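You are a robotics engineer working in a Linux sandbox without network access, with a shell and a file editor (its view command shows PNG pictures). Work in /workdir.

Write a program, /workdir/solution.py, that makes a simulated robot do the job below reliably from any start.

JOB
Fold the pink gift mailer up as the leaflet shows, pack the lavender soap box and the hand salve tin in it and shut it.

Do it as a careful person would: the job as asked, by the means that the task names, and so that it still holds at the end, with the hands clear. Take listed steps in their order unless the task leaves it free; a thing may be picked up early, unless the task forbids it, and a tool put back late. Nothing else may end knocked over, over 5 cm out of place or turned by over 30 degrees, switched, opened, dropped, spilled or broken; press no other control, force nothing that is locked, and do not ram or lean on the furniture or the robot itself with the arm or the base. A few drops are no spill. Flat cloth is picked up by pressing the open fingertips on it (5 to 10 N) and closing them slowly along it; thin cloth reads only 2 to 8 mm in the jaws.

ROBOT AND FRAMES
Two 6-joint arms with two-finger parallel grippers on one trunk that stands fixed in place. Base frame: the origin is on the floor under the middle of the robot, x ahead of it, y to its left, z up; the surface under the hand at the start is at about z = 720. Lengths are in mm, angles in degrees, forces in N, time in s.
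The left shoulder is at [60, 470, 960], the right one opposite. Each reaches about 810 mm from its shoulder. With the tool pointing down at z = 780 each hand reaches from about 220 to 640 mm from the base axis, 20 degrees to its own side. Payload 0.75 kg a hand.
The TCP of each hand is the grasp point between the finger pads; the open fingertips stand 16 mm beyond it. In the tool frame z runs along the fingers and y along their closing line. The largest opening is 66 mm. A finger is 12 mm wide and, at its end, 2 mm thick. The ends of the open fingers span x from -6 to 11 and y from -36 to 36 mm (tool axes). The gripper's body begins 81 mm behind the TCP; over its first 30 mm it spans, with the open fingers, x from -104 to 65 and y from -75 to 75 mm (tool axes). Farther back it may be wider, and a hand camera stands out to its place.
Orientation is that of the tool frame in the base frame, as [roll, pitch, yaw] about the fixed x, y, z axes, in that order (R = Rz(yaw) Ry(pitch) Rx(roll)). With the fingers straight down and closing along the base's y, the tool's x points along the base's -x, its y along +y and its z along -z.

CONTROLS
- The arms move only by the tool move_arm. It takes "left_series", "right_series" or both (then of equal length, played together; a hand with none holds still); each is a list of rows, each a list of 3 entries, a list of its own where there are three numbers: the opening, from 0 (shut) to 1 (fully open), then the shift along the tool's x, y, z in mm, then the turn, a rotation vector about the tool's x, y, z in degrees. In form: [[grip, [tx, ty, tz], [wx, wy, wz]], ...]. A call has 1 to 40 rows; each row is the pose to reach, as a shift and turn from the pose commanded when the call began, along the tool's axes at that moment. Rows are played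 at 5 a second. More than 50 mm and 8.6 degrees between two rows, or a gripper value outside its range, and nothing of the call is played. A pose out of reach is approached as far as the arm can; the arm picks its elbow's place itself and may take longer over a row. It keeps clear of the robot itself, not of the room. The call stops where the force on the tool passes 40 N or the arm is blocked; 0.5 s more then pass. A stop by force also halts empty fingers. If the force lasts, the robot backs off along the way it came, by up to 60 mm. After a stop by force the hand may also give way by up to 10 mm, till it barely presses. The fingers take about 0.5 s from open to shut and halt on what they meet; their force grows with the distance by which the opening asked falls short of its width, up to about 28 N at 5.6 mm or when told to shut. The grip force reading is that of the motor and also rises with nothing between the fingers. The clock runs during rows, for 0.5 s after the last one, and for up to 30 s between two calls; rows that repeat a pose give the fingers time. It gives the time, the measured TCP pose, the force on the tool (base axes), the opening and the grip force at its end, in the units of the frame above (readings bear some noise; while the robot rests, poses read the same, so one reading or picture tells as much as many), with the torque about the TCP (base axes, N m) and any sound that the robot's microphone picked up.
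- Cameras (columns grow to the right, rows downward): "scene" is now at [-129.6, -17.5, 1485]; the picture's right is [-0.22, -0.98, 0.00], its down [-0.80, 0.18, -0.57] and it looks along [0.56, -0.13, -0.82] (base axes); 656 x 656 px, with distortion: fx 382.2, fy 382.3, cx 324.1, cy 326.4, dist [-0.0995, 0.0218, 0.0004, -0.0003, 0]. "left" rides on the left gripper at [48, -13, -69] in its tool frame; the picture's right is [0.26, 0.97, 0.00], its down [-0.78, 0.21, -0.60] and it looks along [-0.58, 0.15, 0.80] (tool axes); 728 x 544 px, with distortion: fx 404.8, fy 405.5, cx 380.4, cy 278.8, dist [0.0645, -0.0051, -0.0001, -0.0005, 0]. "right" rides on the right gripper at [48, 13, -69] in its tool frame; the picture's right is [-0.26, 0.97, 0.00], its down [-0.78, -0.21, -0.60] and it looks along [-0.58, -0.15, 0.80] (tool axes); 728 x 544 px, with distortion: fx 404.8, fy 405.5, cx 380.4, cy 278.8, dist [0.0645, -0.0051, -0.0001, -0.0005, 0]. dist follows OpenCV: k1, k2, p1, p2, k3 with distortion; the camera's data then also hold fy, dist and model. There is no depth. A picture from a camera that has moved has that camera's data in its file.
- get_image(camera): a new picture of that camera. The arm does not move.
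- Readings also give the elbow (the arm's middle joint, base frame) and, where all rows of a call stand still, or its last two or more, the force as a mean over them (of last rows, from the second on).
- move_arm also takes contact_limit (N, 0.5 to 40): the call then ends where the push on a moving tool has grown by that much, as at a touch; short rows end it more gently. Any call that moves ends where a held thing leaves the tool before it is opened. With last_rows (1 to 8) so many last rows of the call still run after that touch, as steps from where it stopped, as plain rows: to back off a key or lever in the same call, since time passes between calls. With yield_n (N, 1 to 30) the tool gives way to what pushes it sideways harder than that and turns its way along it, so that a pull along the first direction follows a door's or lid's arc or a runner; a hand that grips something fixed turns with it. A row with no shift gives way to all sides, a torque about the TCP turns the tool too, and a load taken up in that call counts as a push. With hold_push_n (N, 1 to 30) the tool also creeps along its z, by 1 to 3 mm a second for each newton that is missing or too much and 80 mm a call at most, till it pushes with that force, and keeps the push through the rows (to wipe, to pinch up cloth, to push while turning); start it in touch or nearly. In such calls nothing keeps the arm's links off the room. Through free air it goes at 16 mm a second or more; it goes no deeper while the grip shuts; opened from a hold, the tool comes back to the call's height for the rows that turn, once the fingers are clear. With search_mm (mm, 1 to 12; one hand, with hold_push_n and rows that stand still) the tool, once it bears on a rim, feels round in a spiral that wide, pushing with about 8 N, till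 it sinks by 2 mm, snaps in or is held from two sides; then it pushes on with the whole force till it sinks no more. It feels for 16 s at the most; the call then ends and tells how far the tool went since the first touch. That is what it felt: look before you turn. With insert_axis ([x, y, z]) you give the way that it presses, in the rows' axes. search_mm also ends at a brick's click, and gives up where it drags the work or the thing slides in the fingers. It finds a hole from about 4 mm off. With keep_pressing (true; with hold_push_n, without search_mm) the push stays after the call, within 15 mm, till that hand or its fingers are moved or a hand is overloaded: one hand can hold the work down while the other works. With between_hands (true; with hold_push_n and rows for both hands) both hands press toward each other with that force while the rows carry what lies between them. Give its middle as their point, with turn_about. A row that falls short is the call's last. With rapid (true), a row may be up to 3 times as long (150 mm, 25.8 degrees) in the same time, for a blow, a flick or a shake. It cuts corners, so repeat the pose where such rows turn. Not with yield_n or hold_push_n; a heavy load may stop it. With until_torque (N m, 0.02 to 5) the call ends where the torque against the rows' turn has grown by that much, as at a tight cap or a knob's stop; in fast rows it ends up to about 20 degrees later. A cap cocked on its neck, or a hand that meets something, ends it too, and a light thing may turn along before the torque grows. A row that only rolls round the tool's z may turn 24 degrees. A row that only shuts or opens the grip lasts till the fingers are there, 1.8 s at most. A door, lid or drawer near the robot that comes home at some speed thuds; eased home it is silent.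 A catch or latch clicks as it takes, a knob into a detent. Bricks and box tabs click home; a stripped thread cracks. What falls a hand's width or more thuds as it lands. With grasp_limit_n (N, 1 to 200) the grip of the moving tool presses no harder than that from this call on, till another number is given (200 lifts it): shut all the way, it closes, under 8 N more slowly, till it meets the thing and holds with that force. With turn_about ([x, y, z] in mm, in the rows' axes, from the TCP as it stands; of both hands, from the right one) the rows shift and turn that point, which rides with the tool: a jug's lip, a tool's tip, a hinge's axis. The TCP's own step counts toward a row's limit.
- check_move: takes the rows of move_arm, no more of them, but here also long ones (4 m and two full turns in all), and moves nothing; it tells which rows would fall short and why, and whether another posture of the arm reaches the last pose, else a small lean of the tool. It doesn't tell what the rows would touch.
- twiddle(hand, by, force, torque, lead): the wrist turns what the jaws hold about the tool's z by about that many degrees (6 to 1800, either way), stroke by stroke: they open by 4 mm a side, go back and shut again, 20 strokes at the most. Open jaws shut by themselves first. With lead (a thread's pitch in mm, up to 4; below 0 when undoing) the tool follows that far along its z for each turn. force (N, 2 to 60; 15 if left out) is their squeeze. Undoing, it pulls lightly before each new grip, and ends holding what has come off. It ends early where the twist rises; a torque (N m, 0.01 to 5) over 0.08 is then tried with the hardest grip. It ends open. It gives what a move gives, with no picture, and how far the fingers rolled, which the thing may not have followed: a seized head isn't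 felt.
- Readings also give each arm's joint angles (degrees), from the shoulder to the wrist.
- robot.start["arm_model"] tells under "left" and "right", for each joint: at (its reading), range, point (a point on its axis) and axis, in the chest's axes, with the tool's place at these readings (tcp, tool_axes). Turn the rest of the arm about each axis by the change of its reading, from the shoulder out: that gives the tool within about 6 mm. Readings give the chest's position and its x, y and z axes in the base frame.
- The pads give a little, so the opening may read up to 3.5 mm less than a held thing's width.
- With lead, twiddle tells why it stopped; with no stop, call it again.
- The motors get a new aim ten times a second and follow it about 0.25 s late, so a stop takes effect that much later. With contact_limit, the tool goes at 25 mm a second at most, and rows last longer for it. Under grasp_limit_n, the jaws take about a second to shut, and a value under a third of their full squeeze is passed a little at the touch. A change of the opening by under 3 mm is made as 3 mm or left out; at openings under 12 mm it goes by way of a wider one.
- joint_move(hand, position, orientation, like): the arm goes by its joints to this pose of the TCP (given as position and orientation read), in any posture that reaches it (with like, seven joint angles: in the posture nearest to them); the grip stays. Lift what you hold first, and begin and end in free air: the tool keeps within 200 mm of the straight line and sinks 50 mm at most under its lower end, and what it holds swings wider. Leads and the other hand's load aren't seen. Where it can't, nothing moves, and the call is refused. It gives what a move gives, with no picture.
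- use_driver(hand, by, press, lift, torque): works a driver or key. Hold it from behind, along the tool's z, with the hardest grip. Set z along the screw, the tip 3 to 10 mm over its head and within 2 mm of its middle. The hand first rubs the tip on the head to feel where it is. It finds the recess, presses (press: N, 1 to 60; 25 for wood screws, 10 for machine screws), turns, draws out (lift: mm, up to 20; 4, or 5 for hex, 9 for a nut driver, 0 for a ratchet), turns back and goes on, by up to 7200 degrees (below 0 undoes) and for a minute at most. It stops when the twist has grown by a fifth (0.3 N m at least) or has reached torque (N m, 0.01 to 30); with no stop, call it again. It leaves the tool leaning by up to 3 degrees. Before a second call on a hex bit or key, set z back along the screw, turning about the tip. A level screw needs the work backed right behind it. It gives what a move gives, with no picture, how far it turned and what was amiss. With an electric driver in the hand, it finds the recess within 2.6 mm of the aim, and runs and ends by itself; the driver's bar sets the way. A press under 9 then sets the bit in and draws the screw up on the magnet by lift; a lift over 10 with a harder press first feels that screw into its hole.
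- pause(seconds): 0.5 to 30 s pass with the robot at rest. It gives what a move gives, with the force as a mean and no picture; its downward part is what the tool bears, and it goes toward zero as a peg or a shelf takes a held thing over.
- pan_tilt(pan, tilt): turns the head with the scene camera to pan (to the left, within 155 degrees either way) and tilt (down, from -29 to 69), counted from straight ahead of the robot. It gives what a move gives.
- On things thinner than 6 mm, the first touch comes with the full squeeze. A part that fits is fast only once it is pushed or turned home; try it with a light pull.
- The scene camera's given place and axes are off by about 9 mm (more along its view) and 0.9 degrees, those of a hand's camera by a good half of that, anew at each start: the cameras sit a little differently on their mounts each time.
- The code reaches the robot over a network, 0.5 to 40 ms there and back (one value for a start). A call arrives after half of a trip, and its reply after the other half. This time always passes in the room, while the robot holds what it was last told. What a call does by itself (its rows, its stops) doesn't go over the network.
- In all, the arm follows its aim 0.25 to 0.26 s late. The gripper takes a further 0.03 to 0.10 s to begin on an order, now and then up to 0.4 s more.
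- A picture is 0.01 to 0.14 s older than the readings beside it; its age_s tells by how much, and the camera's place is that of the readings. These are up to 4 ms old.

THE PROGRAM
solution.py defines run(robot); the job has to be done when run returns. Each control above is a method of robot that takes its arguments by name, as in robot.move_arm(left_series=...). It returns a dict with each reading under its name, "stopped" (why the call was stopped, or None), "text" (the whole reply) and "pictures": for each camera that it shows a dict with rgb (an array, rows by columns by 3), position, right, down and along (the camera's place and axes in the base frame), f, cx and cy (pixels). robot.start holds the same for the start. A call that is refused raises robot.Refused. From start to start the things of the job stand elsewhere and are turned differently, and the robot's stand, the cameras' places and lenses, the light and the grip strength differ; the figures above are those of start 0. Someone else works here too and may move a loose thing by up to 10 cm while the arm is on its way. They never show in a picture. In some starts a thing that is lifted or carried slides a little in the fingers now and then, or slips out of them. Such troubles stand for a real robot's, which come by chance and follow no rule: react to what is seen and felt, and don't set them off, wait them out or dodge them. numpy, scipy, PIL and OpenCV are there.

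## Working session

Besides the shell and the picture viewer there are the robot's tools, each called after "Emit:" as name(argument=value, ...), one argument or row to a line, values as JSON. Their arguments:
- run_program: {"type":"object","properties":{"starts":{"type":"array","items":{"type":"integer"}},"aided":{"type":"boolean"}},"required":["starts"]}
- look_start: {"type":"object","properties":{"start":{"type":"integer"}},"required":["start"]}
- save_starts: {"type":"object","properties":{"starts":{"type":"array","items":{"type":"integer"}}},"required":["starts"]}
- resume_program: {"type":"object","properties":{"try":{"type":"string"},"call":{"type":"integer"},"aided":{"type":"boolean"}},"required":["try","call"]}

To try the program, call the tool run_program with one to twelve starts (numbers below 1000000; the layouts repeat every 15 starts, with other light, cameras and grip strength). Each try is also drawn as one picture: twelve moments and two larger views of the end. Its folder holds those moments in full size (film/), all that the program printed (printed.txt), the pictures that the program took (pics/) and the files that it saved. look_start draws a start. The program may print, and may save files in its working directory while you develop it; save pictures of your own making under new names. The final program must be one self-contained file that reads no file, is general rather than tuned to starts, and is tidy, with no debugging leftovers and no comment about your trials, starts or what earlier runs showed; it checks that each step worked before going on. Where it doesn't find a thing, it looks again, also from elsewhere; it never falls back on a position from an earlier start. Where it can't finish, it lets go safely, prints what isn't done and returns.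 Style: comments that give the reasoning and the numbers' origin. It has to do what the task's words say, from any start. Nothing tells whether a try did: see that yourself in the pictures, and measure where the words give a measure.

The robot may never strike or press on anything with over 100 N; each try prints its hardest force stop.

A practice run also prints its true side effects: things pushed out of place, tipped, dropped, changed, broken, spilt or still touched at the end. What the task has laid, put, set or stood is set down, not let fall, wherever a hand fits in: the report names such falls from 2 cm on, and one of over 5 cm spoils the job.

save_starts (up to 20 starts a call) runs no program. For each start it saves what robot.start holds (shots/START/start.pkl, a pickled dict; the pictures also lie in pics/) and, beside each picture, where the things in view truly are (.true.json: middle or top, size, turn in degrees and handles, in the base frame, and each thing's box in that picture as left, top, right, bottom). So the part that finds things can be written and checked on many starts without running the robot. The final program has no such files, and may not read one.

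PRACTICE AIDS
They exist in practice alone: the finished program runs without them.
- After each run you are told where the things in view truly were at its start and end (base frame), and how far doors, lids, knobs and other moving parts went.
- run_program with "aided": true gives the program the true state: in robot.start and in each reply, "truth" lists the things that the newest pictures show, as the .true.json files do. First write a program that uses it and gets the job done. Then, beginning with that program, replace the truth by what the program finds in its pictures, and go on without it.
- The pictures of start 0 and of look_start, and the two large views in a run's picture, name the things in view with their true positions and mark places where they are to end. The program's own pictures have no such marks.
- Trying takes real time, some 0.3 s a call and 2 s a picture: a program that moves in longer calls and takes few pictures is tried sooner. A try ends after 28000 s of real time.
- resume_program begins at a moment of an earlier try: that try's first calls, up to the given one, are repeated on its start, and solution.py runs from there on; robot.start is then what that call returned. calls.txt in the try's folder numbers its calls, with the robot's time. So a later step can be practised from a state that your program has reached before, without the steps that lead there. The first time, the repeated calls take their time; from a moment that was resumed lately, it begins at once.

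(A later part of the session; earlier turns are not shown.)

```bash
cd /workdir && cat src/c_vision.py
```

```text
# ---------------------------------------------------------------- pictures


def axes_of(picture):
    u, _, vt = np.linalg.svd(np.column_stack([picture["right"], picture["down"], picture["along"]]))
    return u @ vt


class View:
    """A picture with its camera's pose and the colour maps that the fits use."""

    def __init__(self, picture, pose=None):
        self.rgb = np.asarray(picture["rgb"])
        self.f = vec(picture["f"], picture.get("fy", picture["f"]))
        self.c = vec(picture["cx"], picture["cy"])
        self.dist = np.array(picture.get("dist", np.zeros(5)), float)
        self.pose = pose or (np.array(picture["position"], float), axes_of(picture))
        smooth = cv2.GaussianBlur(self.rgb.astype(np.float32), (0, 0), 0.8)
        r, g, b = np.moveaxis(smooth, -1, 0)
        # The card has about as much blue as green; wood and bamboo have far less.
        self.blue = b
        self.pink = ((b > 0.9 * g) & (r > 1.15 * g) & (r > 110)).astype(np.uint8)
        # Wide dark areas are the robot; the card's dark cut edges are too thin to count.
        dark = cv2.morphologyEx((smooth.max(-1) < 85).astype(np.uint8), cv2.MORPH_OPEN, np.ones((11, 11)))
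        self.hidden = cv2.dilate(dark, np.ones((11, 11)))
        self.hidden[:4] = self.hidden[-4:] = self.hidden[:, :4] = self.hidden[:, -4:] = 1

    def project(self, points, pose=None):
        C, R = pose or self.pose
        P = (points - C) @ R
        xy = P[..., :2] / np.maximum(P[..., 2:], 1e-3)
        x, y = xy[..., 0], xy[..., 1]
        k1, k2, p1, p2 = self.dist[:4]
        r = np.minimum(x * x + y * y, 3.0)
        k = 1 + k1 * r + k2 * r * r
        bent = np.stack([x * k + 2 * p1 * x * y + p2 * (r + 2 * x * x),
                         y * k + 2 * p2 * x * y + p1 * (r + 2 * y * y)], -1)
        return bent * self.f + self.c

    def on_plane(self, pixels, z):
        K = np.array([[self.f[0], 0, self.c[0]], [0, self.f[1], self.c[1]], [0, 0, 1]])
        xy = cv2.undistortPoints(np.asarray(pixels, float).reshape(-1, 1, 2), K, self.dist).reshape(-1, 2)
        C, R = self.pose
        rays = np.column_stack([xy, np.ones(len(xy))]) @ R.T
        return C + rays * ((z - C[2]) / rays[:, 2:])

    def sample(self, image, pixels, order=0, outside=0):
        return map_coordinates(image, [pixels[..., 1], pixels[..., 0]], order=order, cval=outside)

    def find_edges(self, points, along, outward, reach):
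        """For points on the card's outline: where the pink ends, within reach pixels across the edge."""
        at = self.project(points)
        t = self.project(points + 0.5 * along) - at
        n = np.stack([t[:, 1], -t[:, 0]], 1) / (np.linalg.norm(t, axis=1, keepdims=True) + 1e-9)
        n *= np.sign(((self.project(points + 0.5 * outward) - at) * n).sum(1, keepdims=True))
        s = np.arange(-reach - 3, reach + 3.01, 0.5)
        line = at[:, None] + n[:, None] * s[:, None]
        blue, hidden = self.sample(self.blue, line, 1), self.sample(self.hidden, line, outside=1)
        drop = np.zeros_like(blue)
        drop[:, 6:-6] = (blue[:, 4:-8] - blue[:, 8:-4]) * self.sample(self.pink, line)[:, :-12]
        drop[hidden > 0] = 0
        i, j = np.arange(len(at)), np.clip((drop * np.exp(-0.5 * (s / reach) ** 2)).argmax(1), 1, len(s) - 2)
        before, peak, after = drop[i, j - 1], drop[i, j], drop[i, j + 1]
        finer = np.clip(0.5 * (before - after) / (before - 2 * peak + after - 1e-6), -1, 1)
        seen = (hidden[:, len(s) // 2] == 0) & ((points - self.pose[0]) @ self.pose[1][:, 2] > 20)
        return seen, seen & (peak > 22), at + n * (s[j] + 0.5 * finer)[:, None], n


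# ---------------------------------------------------------------- the mailer

TABLE = 720.0
CARD = 2.7
# The die line in the mailer's own frame (mm): origin in the middle of the floor, u to the right,
# v toward the lid. Each panel: parent, a point on its crease, the crease's axis, and its outline,
# anticlockwise. Panels of the left side are mirror images of those of the right.
EAR = [(89.75, 62.3), (141, 62.3), (144.8, 66.4), (144.9, 104), (119.7, 118), (89.75, 120)]
HALF = {
    "back ear": ("back", (89.75, 0), -Y, EAR),
    "front ear": ("front", (89.75, 0), -Y, [(u, -v) for u, v in EAR[::-1]]),
    "outer": ("floor", (93.2, 0), -Y, [(93.2, -60.4), (156.3, -60.4), (156.3, 60.4), (93.2, 60.4)]),
    "top": ("outer", (156.3, 0), -Y, [(156.3, -56.6), (163.1, -56.3), (163.1, 56.3), (156.3, 56.6)]),
    "inner": ("top", (163.1, 0), -Y, [(163.1, -56.3), (224.1, -53.4), (224.1, 53.4), (163.1, 56.3)]),
    "wing": ("lid", (81.7, 0), -Y, [(81.7, 124), (96.1, 127.8), (108, 135.8), (117.9, 146.1), (127.3, 158.8),
                                    (136, 173.3), (136.1, 211.4), (81.7, 230.6)]),
}
PANELS = {
    "floor": (None, (0, 0), X, [(-93.2, -59.1), (93.2, -59.1), (93.2, 59.1), (-93.2, 59.1)]),
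    "front": ("floor", (0, -59.1), -X, [(-89.75, -121.9), (-11, -121.9), (-7.5, -114), (0, -111), (7.5, -114),
                                        (11, -121.9), (89.75, -121.9), (89.75, -59.1), (-89.75, -59.1)]),
    "back": ("floor", (0, 59.1), X, [(-89.75, 59.1), (89.75, 59.1), (89.75, 122.1), (-89.75, 122.1)]),
    "lid": ("back", (0, 122.1), X, [(-81.7, 122.1), (81.7, 122.1), (81.7, 236.6), (-81.7, 236.6)]),
    "tuck": ("lid", (0, 236.6), X, [(-77.5, 236.6), (77.5, 236.6), (77.5, 276.5), (71.4, 287.6), (60.1, 293.8),
                                    (-60.1, 293.8), (-71.4, 287.6), (-77.5, 276.5)]),
}
for _side, _s in (("right", 1), ("left", -1)):
    for _name, (_parent, _at, _axis, _outline) in HALF.items():
        PANELS[f"{_side} {_name}"] = (f"{_side} {_parent}" if _parent in HALF else _parent, (_s * _at[0], 0),
                                      _s * _axis, [(_s * u, v) for u, v in _outline[::_s]])
SLOTS = [[(a * 86.65 + du, b * 31 + dv) for du, dv in ((-2.15, -12.3), (-2.15, 12.3), (2.15, 12.3), (2.15, -12.3))]
         for a in (1, -1) for b in (1, -1)]


def inside_blank(points):
    return np.array([any(cv2.pointPolygonTest(np.float32(p[3]), (float(u), float(v)), False) >= 0
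                         for p in PANELS.values()) for u, v in points])


def cut_edges(spacing=3.5):
    """Points along the blank's cut edges: panel, place, direction along the edge and out of the card."""
    out = []
    for name, outline in [(n, p[3]) for n, p in PANELS.items()] + [("floor", s) for s in SLOTS]:
        for a, b in zip(outline, outline[1:] + outline[:1]):
            a, d = vec(*a, 0), vec(*b, 0) - vec(*a, 0)
            count = int(np.linalg.norm(d) / spacing)
            normal = np.cross(unit(d), Z)
            for k in range(count):
                p = a + d * (k + 1) / (count + 1)
                on_tab = abs(p[0]) > 224 and 17 < abs(p[1]) < 45
                if not on_tab and (outline in SLOTS or not inside_blank([(p + normal)[:2]])[0]):
                    out.append((name, p, unit(d), normal))
    return [np.array(column) for column in zip(*out)]


EDGE_PANEL, EDGE_AT, EDGE_ALONG, EDGE_OUT = cut_edges()


class Mailer:
    """Where the mailer lies and how far each crease is folded (degrees)."""

    def __init__(self, x, y, yaw, folds=None):
        self.x, self.y, self.yaw = x, y, yaw
        self.folds = dict.fromkeys(list(PANELS)[1:], 0.0) | (folds or {})
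        self.R = rot(yaw * Z)

    def at(self, u, v, w=0.0):
        return vec(self.x, self.y, TABLE) + self.R @ vec(u, v, w)

    def frame(self, panel):
        """Turn and shift that take a panel's points from the die line to where they are now."""
        parent, (u, v), axis, _ = PANELS[panel]
        if parent is None:
            return self.R, self.at(0, 0)
        R, t = self.frame(parent)
        turn, pivot = rot(self.folds[panel] * axis), vec(u, v, CARD / 2)
        return R @ turn, t + R @ (pivot - turn @ pivot)

    def on(self, panel, u, v, w=0.0):
        R, t = self.frame(panel)
        return t + R @ vec(u, v, w)

    def folded(self, folds):
        return Mailer(self.x, self.y, self.yaw, self.folds | folds)

    def toward(self, to, step):
        """Places on the way to another, about step mm apart at the side walls."""
        d = vec(to.x - self.x, to.y - self.y, to.yaw - self.yaw)
        n = int(max(np.hypot(*d[:2]), 2 * abs(d[2])) / step) + 1
        return [Mailer(*(vec(self.x, self.y, self.yaw) + d * k / n), self.folds) for k in range(1, n + 1)]

    def way(self, u, v, w):
        return self.R @ unit([u, v, w])

    def flat_edges(self):
        return (EDGE_AT + CARD * Z) @ self.R.T + self.at(0, 0), EDGE_ALONG @ self.R.T, EDGE_OUT @ self.R.T


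def outline_score(view, points, outward, margin):
    """How well pink lies inside these edge points and not outside them."""
    score = 0
    for sign in (1, -1):
        pixels = view.project(points - sign * margin * outward)
        score = score + sign * ((view.sample(view.pink, pixels) - 0.5)
                                * (1 - view.sample(view.hidden, pixels, outside=1))).sum(-1)
    return score


def search_flat(view, around, shifts, turns, margin):
    """The best of a grid of places for the flat blank."""
    grid = np.array([(dx, dy, 0) for dx in shifts for dy in shifts], float)
    best = -np.inf, None
    for turn in turns:
        points, _, outward = Mailer(around.x, around.y, around.yaw + turn).flat_edges()
        scores = outline_score(view, points[::4] + grid[:, None], outward[::4], margin)
        k = scores.argmax()
        if scores[k] > best[0]:
            best = scores[k], Mailer(around.x + grid[k, 0], around.y + grid[k, 1], around.yaw + turn)
    return best[1]


def fit_camera(view, mailer, reaches):
    """Moves the view's camera till the flat blank's outline fits; gives the count of edge points that agree."""
    points, along, outward = mailer.flat_edges()
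    for reach in reaches:
        seen, found, edge, n = view.find_edges(points, along, outward, reach)
        if found.sum() < 40:
            return 0
        C, R = view.pose

        def misses(x):
            pixels = view.project(points[found], (C + x[:3], rot(x[3:]) @ R))
            return np.r_[((pixels - edge[found]) * n[found]).sum(1), 0.02 * x[:3], 0.1 * x[3:]]

        fit = least_squares(misses, np.zeros(6), loss="cauchy", f_scale=reach / 4)
        view.pose = C + fit.x[:3], rot(fit.x[3:]) @ R
    good = (np.abs(fit.fun[:-6]) < 0.7).sum()
    return good if good > 0.6 * seen.sum() else 0


def locate_camera(view, mailer, span=40):
    """The camera's true pose from a picture of the flat blank, starting from the pose that it has."""
    seeming = search_flat(view, mailer, np.arange(-span, span + 1, span / 8), np.linspace(-1, 1, 7) * span / 6, 4)
    turn = mailer.R @ seeming.R.T
    view.pose = mailer.at(0, 0) + turn @ (view.pose[0] - seeming.at(0, 0)), turn @ view.pose[1]
    return fit_camera(view, mailer, (14, 12, 10, 8, 5, 3, 3))


def find_blank(view):
    """Rough place of the flat blank anywhere in a picture."""
    rows, columns = np.nonzero(cv2.morphologyEx(view.pink, cv2.MORPH_OPEN, np.ones((7, 7))))
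    spots = view.on_plane(np.column_stack([columns, rows])[::20], TABLE + CARD) if len(rows) else np.zeros((0, 3))
    spots = spots[np.linalg.norm(spots[:, :2], axis=1) < 800]
    if len(spots) < 100:
        return None
    mailer = Mailer(*np.median(spots[:, :2], axis=0), 0.0)
    mailer = search_flat(view, mailer, np.arange(-135, 136, 9), np.arange(-180, 180, 5), 9)
    return search_flat(view, mailer, np.arange(-12, 13, 3), np.arange(-5, 5.1, 1), 5)
```

```bash
cd /workdir && cat src/d_calib.py src/e_job.py src/f_fold.py
```

```text
# ---------------------------------------------------------------- calibration

# How large each of an arm's errors is likely to be (degrees and mm), in the order of Arm.errors.
ERROR_SIZES = vec(1, 1, 1, 2.5, 1.5, 1.5, 4, 4, 3, 0.3, 0.3, 3.5, 3.5, 3.5, 0.35, 0.35, 0.35)
# Hand attitudes from which the blank is viewed: lean toward the other arm, lean toward the robot,
# roll. They spread over the attitudes that the job uses, so that every joint's error shows.
SURVEY = [(20, 20, 0), (10, 25, -55), (45, 15, -30), (50, -10, 30), (40, 25, 70), (20, -10, 130), (-5, 0, 90),
          (0, 5, 30)]
# Corners of the gripper's rail, cameras and wrist, in the tool frame.
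BODY = np.array([(x, y, z) for x in (-37, 33) for y in (-77, 77) for z in (-77, -103)]
                + [(67, y, z) for y in (-25, 25) for z in (-72, -97)]
                + [(x, y, z) for x, z in ((-120, -120), (-96, -93), (-75, -142)) for y in (-32, 32)]
                + [(x, y, -200) for x in (-40, 40) for y in (-30, 30)], float)
# The deck that carries the arms ends at x = 160 and z = 822; the robot keeps 13 mm more away from it.
DECK_X, DECK_Z = 180.0, 840.0


def attitude(arm, inward, back, roll):
    return rot(-arm.side * inward * X) @ rot(back * Y) @ rot(-arm.side * roll * Z) @ DOWN


def clear_of_deck(tip, R):
    points = tip + (BODY - TIP) @ R.T
    return not ((points[:, 0] < DECK_X + 5) & (points[:, 2] < DECK_Z + 10)).any()


def viewpoint(arm, target, R, distance):
    """Fingertip place from which the hand's camera sees target in its picture's free upper middle."""
    ray = R @ arm.mount[1] @ unit([0, -0.15, 1])
    return target - distance * ray - R @ (arm.mount[0] - TIP)


def fit_errors(arms, shots, mailer):
    """Fits the arms' errors and the blank's place to shots: (arm, joints, camera pose in the mailer's frame)."""
    def unpack(x):
        return dict(zip(arms, x[3:].reshape(-1, 17))), Mailer(*x[:3])

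    def misses(x):
        errors, m = unpack(x)
        out = []
        for arm, q, (C, R) in shots:
            tip, (c, A) = arm.pose(q, errors[arm])[0], arm.camera(q, errors[arm])
            turn = m.R @ R @ A.T
            # The miss is taken at the fingertips, where it matters; a picture is good to 0.3 mm and 0.08 degrees.
            out += [(m.at(*C) + turn @ (tip - c) - tip) / 0.3, rotvec(turn) / 0.08]
        return np.concatenate(out + [e / ERROR_SIZES for e in errors.values()])

    start = np.concatenate([[mailer.x, mailer.y, mailer.yaw]] + [arm.errors for arm in arms])
    fit = least_squares(misses, start, loss="soft_l1", f_scale=3.0, x_scale="jac", max_nfev=30)
    errors, mailer = unpack(fit.x)
    for arm in arms:
        q = arm.joints(*arm.goal, arm.q)
        arm.errors = errors[arm]
        arm.goal = arm.pose(q)
    return mailer, 0.3 * np.linalg.norm(fit.fun[:6 * len(shots)].reshape(-1, 6)[:, :3], axis=1)


class Job(Hands):
    def look(self, arm):
        return View(self.robot.get_image(camera=arm.name)["pictures"][arm.name], arm.camera())

    def scene(self):
        return View(self.robot.get_image(camera="scene")["pictures"]["scene"])

    def home(self, arm):
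        return vec(330, 300 * arm.side, 930), DOWN, 1.0

    def calibrate(self):
        for arm in self.arms:
            self.set_joints(arm, arm.q)
        self.both([self.home(self.left)], [self.home(self.right)])
        self.mailer = find_blank(self.scene())
        shots = []
        for arm in self.arms:
            for angles in SURVEY:
                R = attitude(arm, *angles)
                for distance in (230, 260, 290):
                    tip = viewpoint(arm, self.mailer.at(0, 20), R, distance)
                    if tip[2] > 790 and clear_of_deck(tip, R) and arm.joints(tip, R, arm.q) is not None:
                        break
                else:
                    print("no view", angles)
                    continue
                self.go(arm, (tip, R))
                view = self.look(arm)
                good = locate_camera(view, self.mailer)
                if good > 100:
                    m = self.mailer
                    shots.append((arm, arm.q, (m.R.T @ (view.pose[0] - m.at(0, 0)), m.R.T @ view.pose[1])))
                else:
                    print("bad view", angles, good)
            self.go(arm, self.home(arm))
        self.mailer, misses = fit_errors(self.arms, shots, self.mailer)
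        print("calibrated", misses.round(1), self.left.errors.round(1), self.right.errors.round(1))


NEAR = (298.0, 18.0, -90.0)
MIDDLE = (350.0, 10.0, -96.0)
WORK = (402.0, 15.0, -90.0)


def spring(angle, length):
    """Torque (N mm) of a crease of this length while it is folded to this angle."""
    return 0.0138 * length * min(angle, 12 + 0.44 * (angle - 12))


class Folder(Job):
    def tool(self, toward_wrist, closing, camera):
        """Tool frame from directions in the mailer's frame; the camera comes on the side given."""
        m = self.mailer
        R = aim(-m.way(*toward_wrist), m.way(*closing))
        return R if R[:, 0] @ m.way(*camera) > 0 else R @ rot(180 * Z)

    def reach(self, arm, tip, R, grip, off):
        """Rows that swing the hand to tip + off, then go straight on to tip."""
        rows = self.swing(arm, tip + off, R, grip)
        return rows + [(p, A, grip, np.zeros(3)) for p, A in between(rows[-1], (tip, R), rows_for(rows[-1], (tip, R), 25, 7))]

    def press(self, arm, u, v, R, grip=0.0, force=17.0, above=60, w=CARD):
        """Hold the mailer down with the fingertips at (u, v)."""
        spot = self.mailer.at(u, v, w + sink(R, grip))
        self.play({arm: self.reach(arm, spot + 6 * Z, R, grip, above * Z)})
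        self.go(arm, (spot,), (None, None, None, -6 * Z), step=3)
        tip, A = arm.pose()
        if grip:
            # Both fingertips are to bear alike, so a slant of the line between them is taken out.
            R = rot(np.degrees(A[2, 1]) * unit(np.cross(Z, A[:, 1]))) @ R
        self.go(arm, (vec(*spot[:2], tip[2]), R, None, -force * Z), step=3)
        print(f"   press {arm.name} h {tip[2] - spot[2]:.1f} slant {66 * A[2, 1]:.1f} -> {66 * arm.pose()[1][2, 1]:.1f} F {arm.force}")

    def let_go(self, arm, *stops):
        self.go(arm, (None, None, None, 0), (arm.goal[0] + 10 * Z,), *stops)

    def slide(self, to):
        """Slide the mailer under the pressing fingertips of both hands; they slip by about a tenth of the way."""
        m = self.mailer
        to = Mailer(*(vec(to[0], to[1], to[2]) * 1.1 - vec(m.x, m.y, m.yaw) * 0.1), m.folds)
        places = [m] + m.toward(to, 4)
        paths = {}
        for arm in self.arms:
            spot = m.R.T @ (arm.pose()[0] - m.at(0, 0))
            paths[arm] = [(b.at(*spot), arm.goal[1], arm.grip, -10 * Z + 3.5 * unit(b.at(*spot) - a.at(*spot)))
                          for a, b in zip(places, places[1:])]
        self.play(paths)
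        self.both(*[[(arm.pose()[0], None, None, -10 * Z)] for arm in self.arms])
        self.mailer = Mailer(*(vec(to.x, to.y, to.yaw) + vec(m.x, m.y, m.yaw) * 0.1) / 1.1, m.folds)

    def drag(self, to):
        m = self.mailer
        spots = {arm: m.at(-130 * arm.side, 0, CARD) for arm in self.arms}
        tools = {arm: attitude(arm, 25, np.interp(spots[arm][0], (220, 330), (30, 5)), 0) for arm in self.arms}
        tips = {arm: spots[arm] + sink(tools[arm], 0) * Z for arm in self.arms}
        self.play({arm: self.reach(arm, tips[arm] + 6 * Z, tools[arm], 0.0, vec(0, 50 * arm.side, 80)) for arm in self.arms})
        self.both(*[[(tips[arm],), (None, None, None, -10 * Z)] for arm in self.arms], step=3)
        self.slide(to)
        self.both(*[[(None, None, None, 0), (arm.goal[0] + 10 * Z,), (arm.goal[0] + vec(0, 110 * arm.side, 70),)]
                    for arm in self.arms])

    def nail(self, out, lean, camera, opening=OPENING, aside=(0, 0)):
        """Tool frame that leans out over an edge, and the way from the outer finger's inner corner to the tips' middle."""
        o = vec(*out, 0)
        R = self.tool(o * sin(lean) + Z * cos(lean) + vec(*aside, 0), o * cos(lean) - Z * sin(lean), camera)
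        return R, -np.sign(R[:, 1] @ self.mailer.way(*o)) * R[:, 1] * opening / 2

    def turn(self, arm, edge, out, radius, camera, top, lean=15.0, opening=OPENING, length=58.0):
        """Fold a started panel over with the flat inside of a finger."""
        m = self.mailer
        o = m.way(*out, 0)
        hinge = m.at(*edge, CARD / 2) - radius * o
        def at(a, radial=0.0):
            tilt = np.interp(a, (90, 150), (lean, 25))
            gap = np.interp(a, (60, 100), (opening, min(opening, 32)))
            R, nail = self.nail(out, tilt, camera, gap)
            ray, normal = o * cos(a) + Z * sin(a), Z * cos(a) - o * sin(a)
            depth = np.interp(a, (9, 45, 75), (7.5, 8, 15))
            along = o * sin(tilt) + Z * cos(tilt) if a < 90 - tilt else ray
            tip = hinge + radius * ray - CARD / 2 * normal - depth * along + nail + m.way(1, 0, 0) * np.interp(a, (15, 70), (0, 10))
            return tip, R, gap / OPENING, spring(a, length) / (radius - depth) * normal - radial * ray
        foot = m.at(*edge, 1.5) + self.nail(out, lean, camera, opening)[1]
        self.go(arm, (foot + 4 * o,), (foot - 2 * o, None, None, -3 * o), (), step=5)
        self.go(arm, *[at(a, np.interp(a, (20, 45), (2.5, 0))) for a in (12, 15, 20, 25, *np.arange(32, top, 8), top)], step=10)
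        return at

    def hold_flap(self, arm, force=18):
        """Hold the mailer by the flat side wall on this hand's side; open fingers keep it from turning."""
        s = -arm.side
        self.press(arm, 153 * s, 0, self.tool((0.68 * s, 0, 0.73), (0, 1, 0), (s, 0, -1)), 1.0, force)

    def bend_wrist(self, arm, tip, R, sign):
        q = arm.joints(tip, R, sign)
        if q is None:
            raise Failed(f"the {arm.name} hand cannot reach {np.round(tip)}")
        self.set_joints(arm, q)
        arm.goal = tip, R

    def start_ear(self):
        self.hold_flap(self.left)
        self.update()
        self.nip(self.right, (144.9, 86), (1, 0), (0, -1, 0), 30, (0, -0.12))
        self.go(self.right, (self.right.goal[0] + vec(0, -40, 50),))

    def raise_back(self):
        arm, other = self.right, self.left
        self.let_go(other, (other.goal[0] + 30 * Z,))
        self.press(other, -20, 40, self.tool((-0.6, -0.1, 0.8), (0, 1, 0), (-1, 0, -1)))
        self.update()
        m = self.mailer
        def grasp(m, wall, under=0.0, back=0.0, ear=None):
            ear = np.interp(wall, (12, 100, 155), (50, 0, -55)) if ear is None else ear
            R, t = m.folded({"back": wall, "right back ear": ear}).frame("right back ear")
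            d = vec(cos(30), sin(30), 0)
            return t + R @ (vec(112, 90, CARD / 2 + under) + back * d), aim(-R @ d, R @ Z)
        R = grasp(m, 12)[1]
        lower = -np.sign(R[2, 1]) * R[:, 1] * 0.5 * OPENING / 2
        low = m.at(112, 90, 3.5)
        d = m.way(cos(15), sin(15), 0)
        start = low + 45 * d - lower
        self.bend_wrist(arm, start + vec(-30, -90, 140), R, -1)
        self.play({arm: self.reach(arm, start + 5 * Z, R, 0.5, 50 * Z)})
        self.go(arm, (start,), (start - 15 * d, None, None, -2 * d), (start - 22 * d + 4 * Z,), step=4)
        T(self, "under", arm, expect={"right back ear": 20})
        self.go(arm, (low - lower + 5 * Z, None, None, 0), step=6)
        T(self, "in", arm, expect={"right back ear": 45})
        self.go(arm, (grasp(m, 4, 8)[0], None, 0.3), (*grasp(m, 12), 0.0), (None, None, 0.0), step=4)
        T(self, "pinched", arm, other, expect={"right back ear": 50, "back": 12})
        self.let_go(other, (other.goal[0] + m.way(-0.5, 0, 1) * 40,))
        self.hold_flap(other)
        self.go(arm, *[grasp(m, a) for a in (*range(20, 151, 10), 155)], step=8)
        T(self, "rolled", arm, pic=True, expect={"back": 155, "right back ear": -55})
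        self.go(arm, (None, None, None, -18 * Z), ())
        self.take(self.robot.pause(seconds=12))
        T(self, "pressed", arm, expect={"back": 155, "right back ear": -55})
        self.go(arm, (None, None, None, 0), *[grasp(m, a) for a in range(140, 99, -10)], grasp(m, 86, ear=5), step=10)
        self.go(arm, (None, None, 0.5), grasp(m, 86, 0, 60, 5))
        self.go(arm, (arm.goal[0] + vec(0, -60, 100),))
        self.bend_wrist(arm, *self.home(arm)[:2], 1)
        self.update()
        T(self, "released", arm, pic=True, expect={"back": 85})

    def move_on(self, to):
        self.hold_flap(self.right, 10)
        self.slide(to)
        self.go(self.left, (None, None, None, -18 * Z))
        self.let_go(self.right, (self.right.goal[0] + self.mailer.way(1, 0, 1) * 120,))
        self.update()
        print("at", self.mailer.x, self.mailer.y, self.mailer.yaw)

    def raise_front(self):
        arm, other, m = self.right, self.left, self.mailer
        self.nip(arm, (55, -121.9), (0, -1), (-1, 0, 0), 32)
        R, nail = self.nail((0, -1), 12, (-1, 0, 0))
        self.go(arm, (m.at(-42, -127, 22) + nail, R), (m.at(-42, -127, 12) + nail, R))
        push = self.turn(arm, (-42, -121.9), (0, -1), 62.8, (-1, 0, 0), 60, 12, length=180)
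        T(self, "60", arm, other, expect={"front": 60})
        self.go(arm, *[push(a) for a in (*range(68, 140, 8), 143)], step=10)
        T(self, "143", arm, expect={"front": 143})
        self.go(arm, (push(152)[0], None, None, -15 * Z), ())
        self.take(self.robot.pause(seconds=10))
        T(self, "pressed", arm, expect={"front": 152})
        self.go(arm, *[(*push(a)[:3], 0) for a in (145, 130, 110, 90, 72)], (m.at(-30, -68, 100),), step=15)
        self.go(arm, (m.at(120, -60, 130),), (m.at(220, -30, 130),))
        self.update()
        T(self, "front", arm, other, pic=True, expect={"front": 87})

    def poke(self, R, panel, u, v, folds, force=0.0, gap=0.0):
        """The stop at which the shut fingertips touch a panel's outer face at (u, v) when it is folded so."""
        A, t = self.mailer.folded(folds).frame(panel)
        n = A[:, 2]
        return t + A @ vec(u, v, 0) - n * (6 * abs(n @ R[:, 0]) + 2 * abs(n @ R[:, 1]) + gap), R, 0.0, force * n

    def fold_ear(self, arm, wall, top=155):
        s, e = -arm.side, 1 if wall == "back" else -1
        ear = f"{arm.name} {wall} ear"
        def at(a, r, h, force=1.0):
            k = np.interp(a, (45, 135), (0, 1))
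            b = k * (28 if e > 0 else -17)
            R = self.tool((s * cos(b), -sin(b), 1), (s * sin(b), cos(b), -0.45 * k * (e > 0)), (-s, 0, 1))
            tip, *rest = self.poke(R, ear, s * (89.75 + r), e * 77, {ear: a}, force * spring(max(a, 0), 58) / r)
            return vec(*tip[:2], TABLE + h), *rest
        out = self.mailer.way(s, 0, 0)
        start, R = at(0, 47, 14)[:2]
        start = start + self.mailer.way(0, e, 0) * 32
        self.play({arm: self.reach(arm, start + 25 * out + 15 * Z, R, 0.0, 25 * Z)})
        sweep = [at(a, np.interp(a, (0, 45, 90, top), (47, 43, 35, 42)), 14)
                 for a in (*range(0, top, 15), top)]
        self.go(arm, (start,), *sweep[:4], step=12)
        T(self, "45", arm, expect={ear: 45})
        self.go(arm, *sweep[4:8], step=12)
        T(self, "105", arm, expect={ear: 105})
        self.go(arm, *sweep[8:], step=12)
        T(self, ear, arm, expect={ear: top}, pic=True)
        back = [at(a, r, 14, 0) for a, r in ((135, 43), (115, 45), (95, 47), (75, 48))]
        self.go(arm, *back, (back[-1][0] + 20 * out,), (back[-1][0] + 55 * out + 20 * Z,), step=15)
        self.mailer = self.mailer.folded({ear: 80})
        self.update()
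        T(self, "left", arm, expect={ear: 80})

    def fold_ears(self):
        for arm, other in (self.right, self.left), (self.left, self.right):
            if arm is self.left:
                self.hold_flap(other)
            self.update()
            self.fold_ear(arm, "back")
            self.fold_ear(arm, "front")
            self.let_go(other, (other.goal[0] + self.mailer.way(-other.side, 0, 1) * 70,))
        self.update()
        T(self, "ears")

    def nip(self, arm, edge, out, camera, tilt=34, aside=(0, 0)):
        """Start a flat panel's crease: one fingertip stands behind the crease, the other squeezes the cut edge."""
        m = self.mailer
        o = m.way(*out, 0)
        heel = m.at(*edge, CARD + 6 * np.hypot(*aside)) - OPENING * o
        def at(lean, off=0.0, up=0.0):
            R, nail = self.nail(out, lean, camera, aside=aside)
            return heel - nail + off * o + up * Z, R
        tip, R = at(4.5, 5, 8)
        self.play({arm: self.reach(arm, tip, R, 1.0, 50 * Z)})
        # At 4.5 degrees the outer fingertip hangs 5.2 mm below the inner one, which so clears the card.
        self.go(arm, at(4.5, 5, 2.2), (*at(4.5, -1, 2.2), None, -1.5 * o), (), step=3)
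        arm.bearing = R.T @ (heel - at(4.5)[0])
        self.go(arm, at(2.2, -1), (None, None, None, -15 * Z - 0.5 * o), step=3)
        self.go(arm, (None, None, 0.0), (), (), at(1.6, -1), (), (), grasp_limit_n=6.5)
        T(self, "nipped", arm)
        self.go(arm, *[at(a, -1) for a in (1, 0.3, -0.5, -2, -4, *np.arange(-8, -tilt, -6), -tilt)])
        T(self, "tilted", arm)
        self.go(arm, (None, None, 1.0), (None, None, None, 0), at(-tilt, 5, 8), at(0, 7, 25), grasp_limit_n=200)
        arm.bearing = np.zeros(3)

    def hold_floor(self, arm):
        s = -arm.side
        self.press(arm, 10 * s, -14, self.tool((0.48 * s, -0.07, 0.87), (0, 1, 0), (-s, 0, 1)), above=90)

    def straddle(self, arm, opening=24.0):
        s = -arm.side
        return self.mailer.at(89.8 * s, -12, 38), self.tool((0, -sin(18), cos(18)), (1, 0, 0), (0, -1, 0)), opening / OPENING

    def hold_wall(self, arm):
        tip, R, grip = self.straddle(arm)
        self.play({arm: self.reach(arm, tip, R, grip, 55 * Z)})
        self.go(arm, (None, None, 0.0), (), ())
        self.update()
        m, to = self.mailer, Mailer(*WORK, self.mailer.folds)
        turn = to.R @ m.R.T
        self.go(arm, (to.at(0, 0) + turn @ (arm.goal[0] - m.at(0, 0)), turn @ arm.goal[1]), (None, None, None, -5 * Z), step=10, turn=3)
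        self.mailer = to

    def square_walls(self, arm):
        s, m = -arm.side, self.mailer
        R = self.tool((0.9 * s, 0.35, 1), (-0.35 * s, 0.9, 0), (-s, 0, 1))
        self.play({arm: self.reach(arm, m.at(100 * s, 108, 105), R, 0.0, m.way(s, 0, 0.3) * 75)})
        self.go(arm, (m.at(100 * s, 56, 105),), (m.at(100 * s, 95, 105),), (m.at(175 * s, 85, 120),), step=15)
        R = self.tool((0.9 * s, -0.4, 1), (0.4 * s, 0.9, 0), (-s, 0, 1))
        self.go(arm, (m.at(150 * s, -90, 75), R), (m.at(70 * s, -85, 48),))
        self.go(arm, (m.at(70 * s, -63.5, 48), None, None, 0.5 * m.way(0, 1, 0)), (), (m.at(70 * s, -80, 48), None, None, 0),
                (m.at(150 * s, -80, 80),), step=12)

    def raise_side(self, arm, other):
        s, m, name = -arm.side, self.mailer, arm.name
        def at(u, w, lean, opening=0.0, force=(0, 0)):
            """The inner fingertip at (u, w)."""
            closing = vec(s * cos(lean), 0, -sin(lean))
            front = np.interp(lean, (0, 20, 38, 45), (17, 13, 4, 0)) if opening else 0
            R = self.tool((s * sin(lean) * cos(front), -sin(front), cos(lean) * cos(front)), closing, (0, -1, 0))
            return (m.at(s * u, -15, w) + m.way(*closing) * opening / 2, R, opening / OPENING,
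                    m.R @ vec(s * force[0], 0, force[1]))
        def arc(a, r, *rest):
            return at(93.2 + r * cos(a), r * sin(a), *rest)
        def curl(angle, r, lean, lift=0.0):
            u, w = 86.6 - r * sin(angle) - 1.35 * cos(angle), 66 - r * cos(angle)
            return at(u, w, lean, (95 - u) / cos(lean), (0, lift))
        self.play({arm: self.reach(arm, *at(232, 8, 45)[:3], 40 * Z)})
        self.go(arm, at(230, 2, 45), at(220, 2, 45, 0, (-2.5, 0)), at(218, 10, 45, 0, (-2.5, 0.4)), at(215, 23, 48, 0, (-2, 0.4)), step=4)
        T(self, "under", arm, expect={f"{name} inner": 20, f"{name} outer": 7})
        self.go(arm, *[arc(a, r, 50, opening, (-1, 0.4)) for a, r, opening in
                       ((20, 118, 0), (32, 115, 0), (45, 112, 0), (60, 110, 0), (75, 108, 10), (88, 104, 25))], step=10)
        T(self, "up", arm, other, expect={f"{name} inner": 17, f"{name} top": 10, f"{name} outer": 80})
        self.go(arm, at(78, 95, 55, 40), at(68, 84, 56, 48), at(62, 72, 54, 56), step=6)
        T(self, "over", arm, other, expect={f"{name} inner": 45, f"{name} top": 35, f"{name} outer": 88})
        self.go(arm, curl(75, 28, 48), curl(60, 32, 38), step=5)
        T(self, "curl 60", arm, other, expect={f"{name} inner": 60, f"{name} top": 60, f"{name} outer": 88}, pic=True)
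        self.go(other, (None, None, 0.35 if arm is self.left else None, 0), (other.goal[0] + 80 * Z,),
                (other.goal[0] + m.way(-s, 0, 0.8) * 180,))
        mark(self, name + "60")
        for g in (45, 40, 22), (32, 48, 8), (22, 50, 0):
            self.go(arm, curl(*g), step=5, turn=5)
            T(self, f"curl {g[0]}", arm, expect={f"{name} outer": 90, f"{name} inner": 105 - g[0], f"{name} top": 75})
        mark(self, name + "22")
        self.go(arm, curl(14, 46, 0), curl(7, 42, 0), curl(0, 38, 0), step=3)
        T(self, "curl 0", arm, expect={f"{name} outer": 90, f"{name} inner": 110, f"{name} top": 70})
        self.go(arm, (None, None, 0.0), (), ())
        T(self, "squeezed", arm)
        self.go(arm, (), (), (), grasp_limit_n=7)
        self.go(arm, (None, None, None, -10 * Z), (curl(0, 46, 0)[0],), (), step=4)
        T(self, "slid", arm)
        self.go(arm, (None, None, None, 0), (None, None, 0.3), (), (arm.goal[0] + 70 * Z,), grasp_limit_n=200)
        T(self, "rolled", arm)
        self.seat_wall(arm)

    def seat_wall(self, arm):
        s = -arm.side
        self.update()
        m = self.mailer
        R = self.tool((0.1 * s, -0.34, 1), (1, 0, 0), (0, -1, 0))
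        self.go(arm, (m.at(87 * s, -5, 85), R, 0.0))
        self.go(arm, (m.at(87 * s, -5, 68),), (None, None, None, -18 * Z), (), (), step=5)
        T(self, "seated", arm)
        self.let_go(arm, (arm.goal[0] + 50 * Z,))

    def roll_wall(self, arm, other):
        s, m = -arm.side, self.mailer
        if arm is self.right:
            self.hold_flap(other)
        else:
            self.hold_wall(other)
        self.update()
        m = self.mailer
        self.nip(arm, (224.1 * s, -8), (s, 0), (0, 1, 0), 30)
        self.go(arm, (arm.goal[0] + m.way(s, 0, 1) * 80,))
        if arm is self.right:
            self.let_go(other, (other.goal[0] + m.way(-0.3 * s, 0, 1) * 100, None, 0.0))
            self.hold_floor(other)
        self.update()
        T(self, "held", other)
        self.square_walls(arm)
        mark(self, arm.name + "sq")
        self.raise_side(arm, other)

    def update(self):
        self.scene()
        if self.robot.truth:
            self.mailer = true_mailer(self)


def sink(R, grip):
    """How far the lowest corner of the fingers' ends lies below their middle."""
    return 6 * abs(R[2, 0]) + (grip * OPENING / 2 + 2) * abs(R[2, 1])
```

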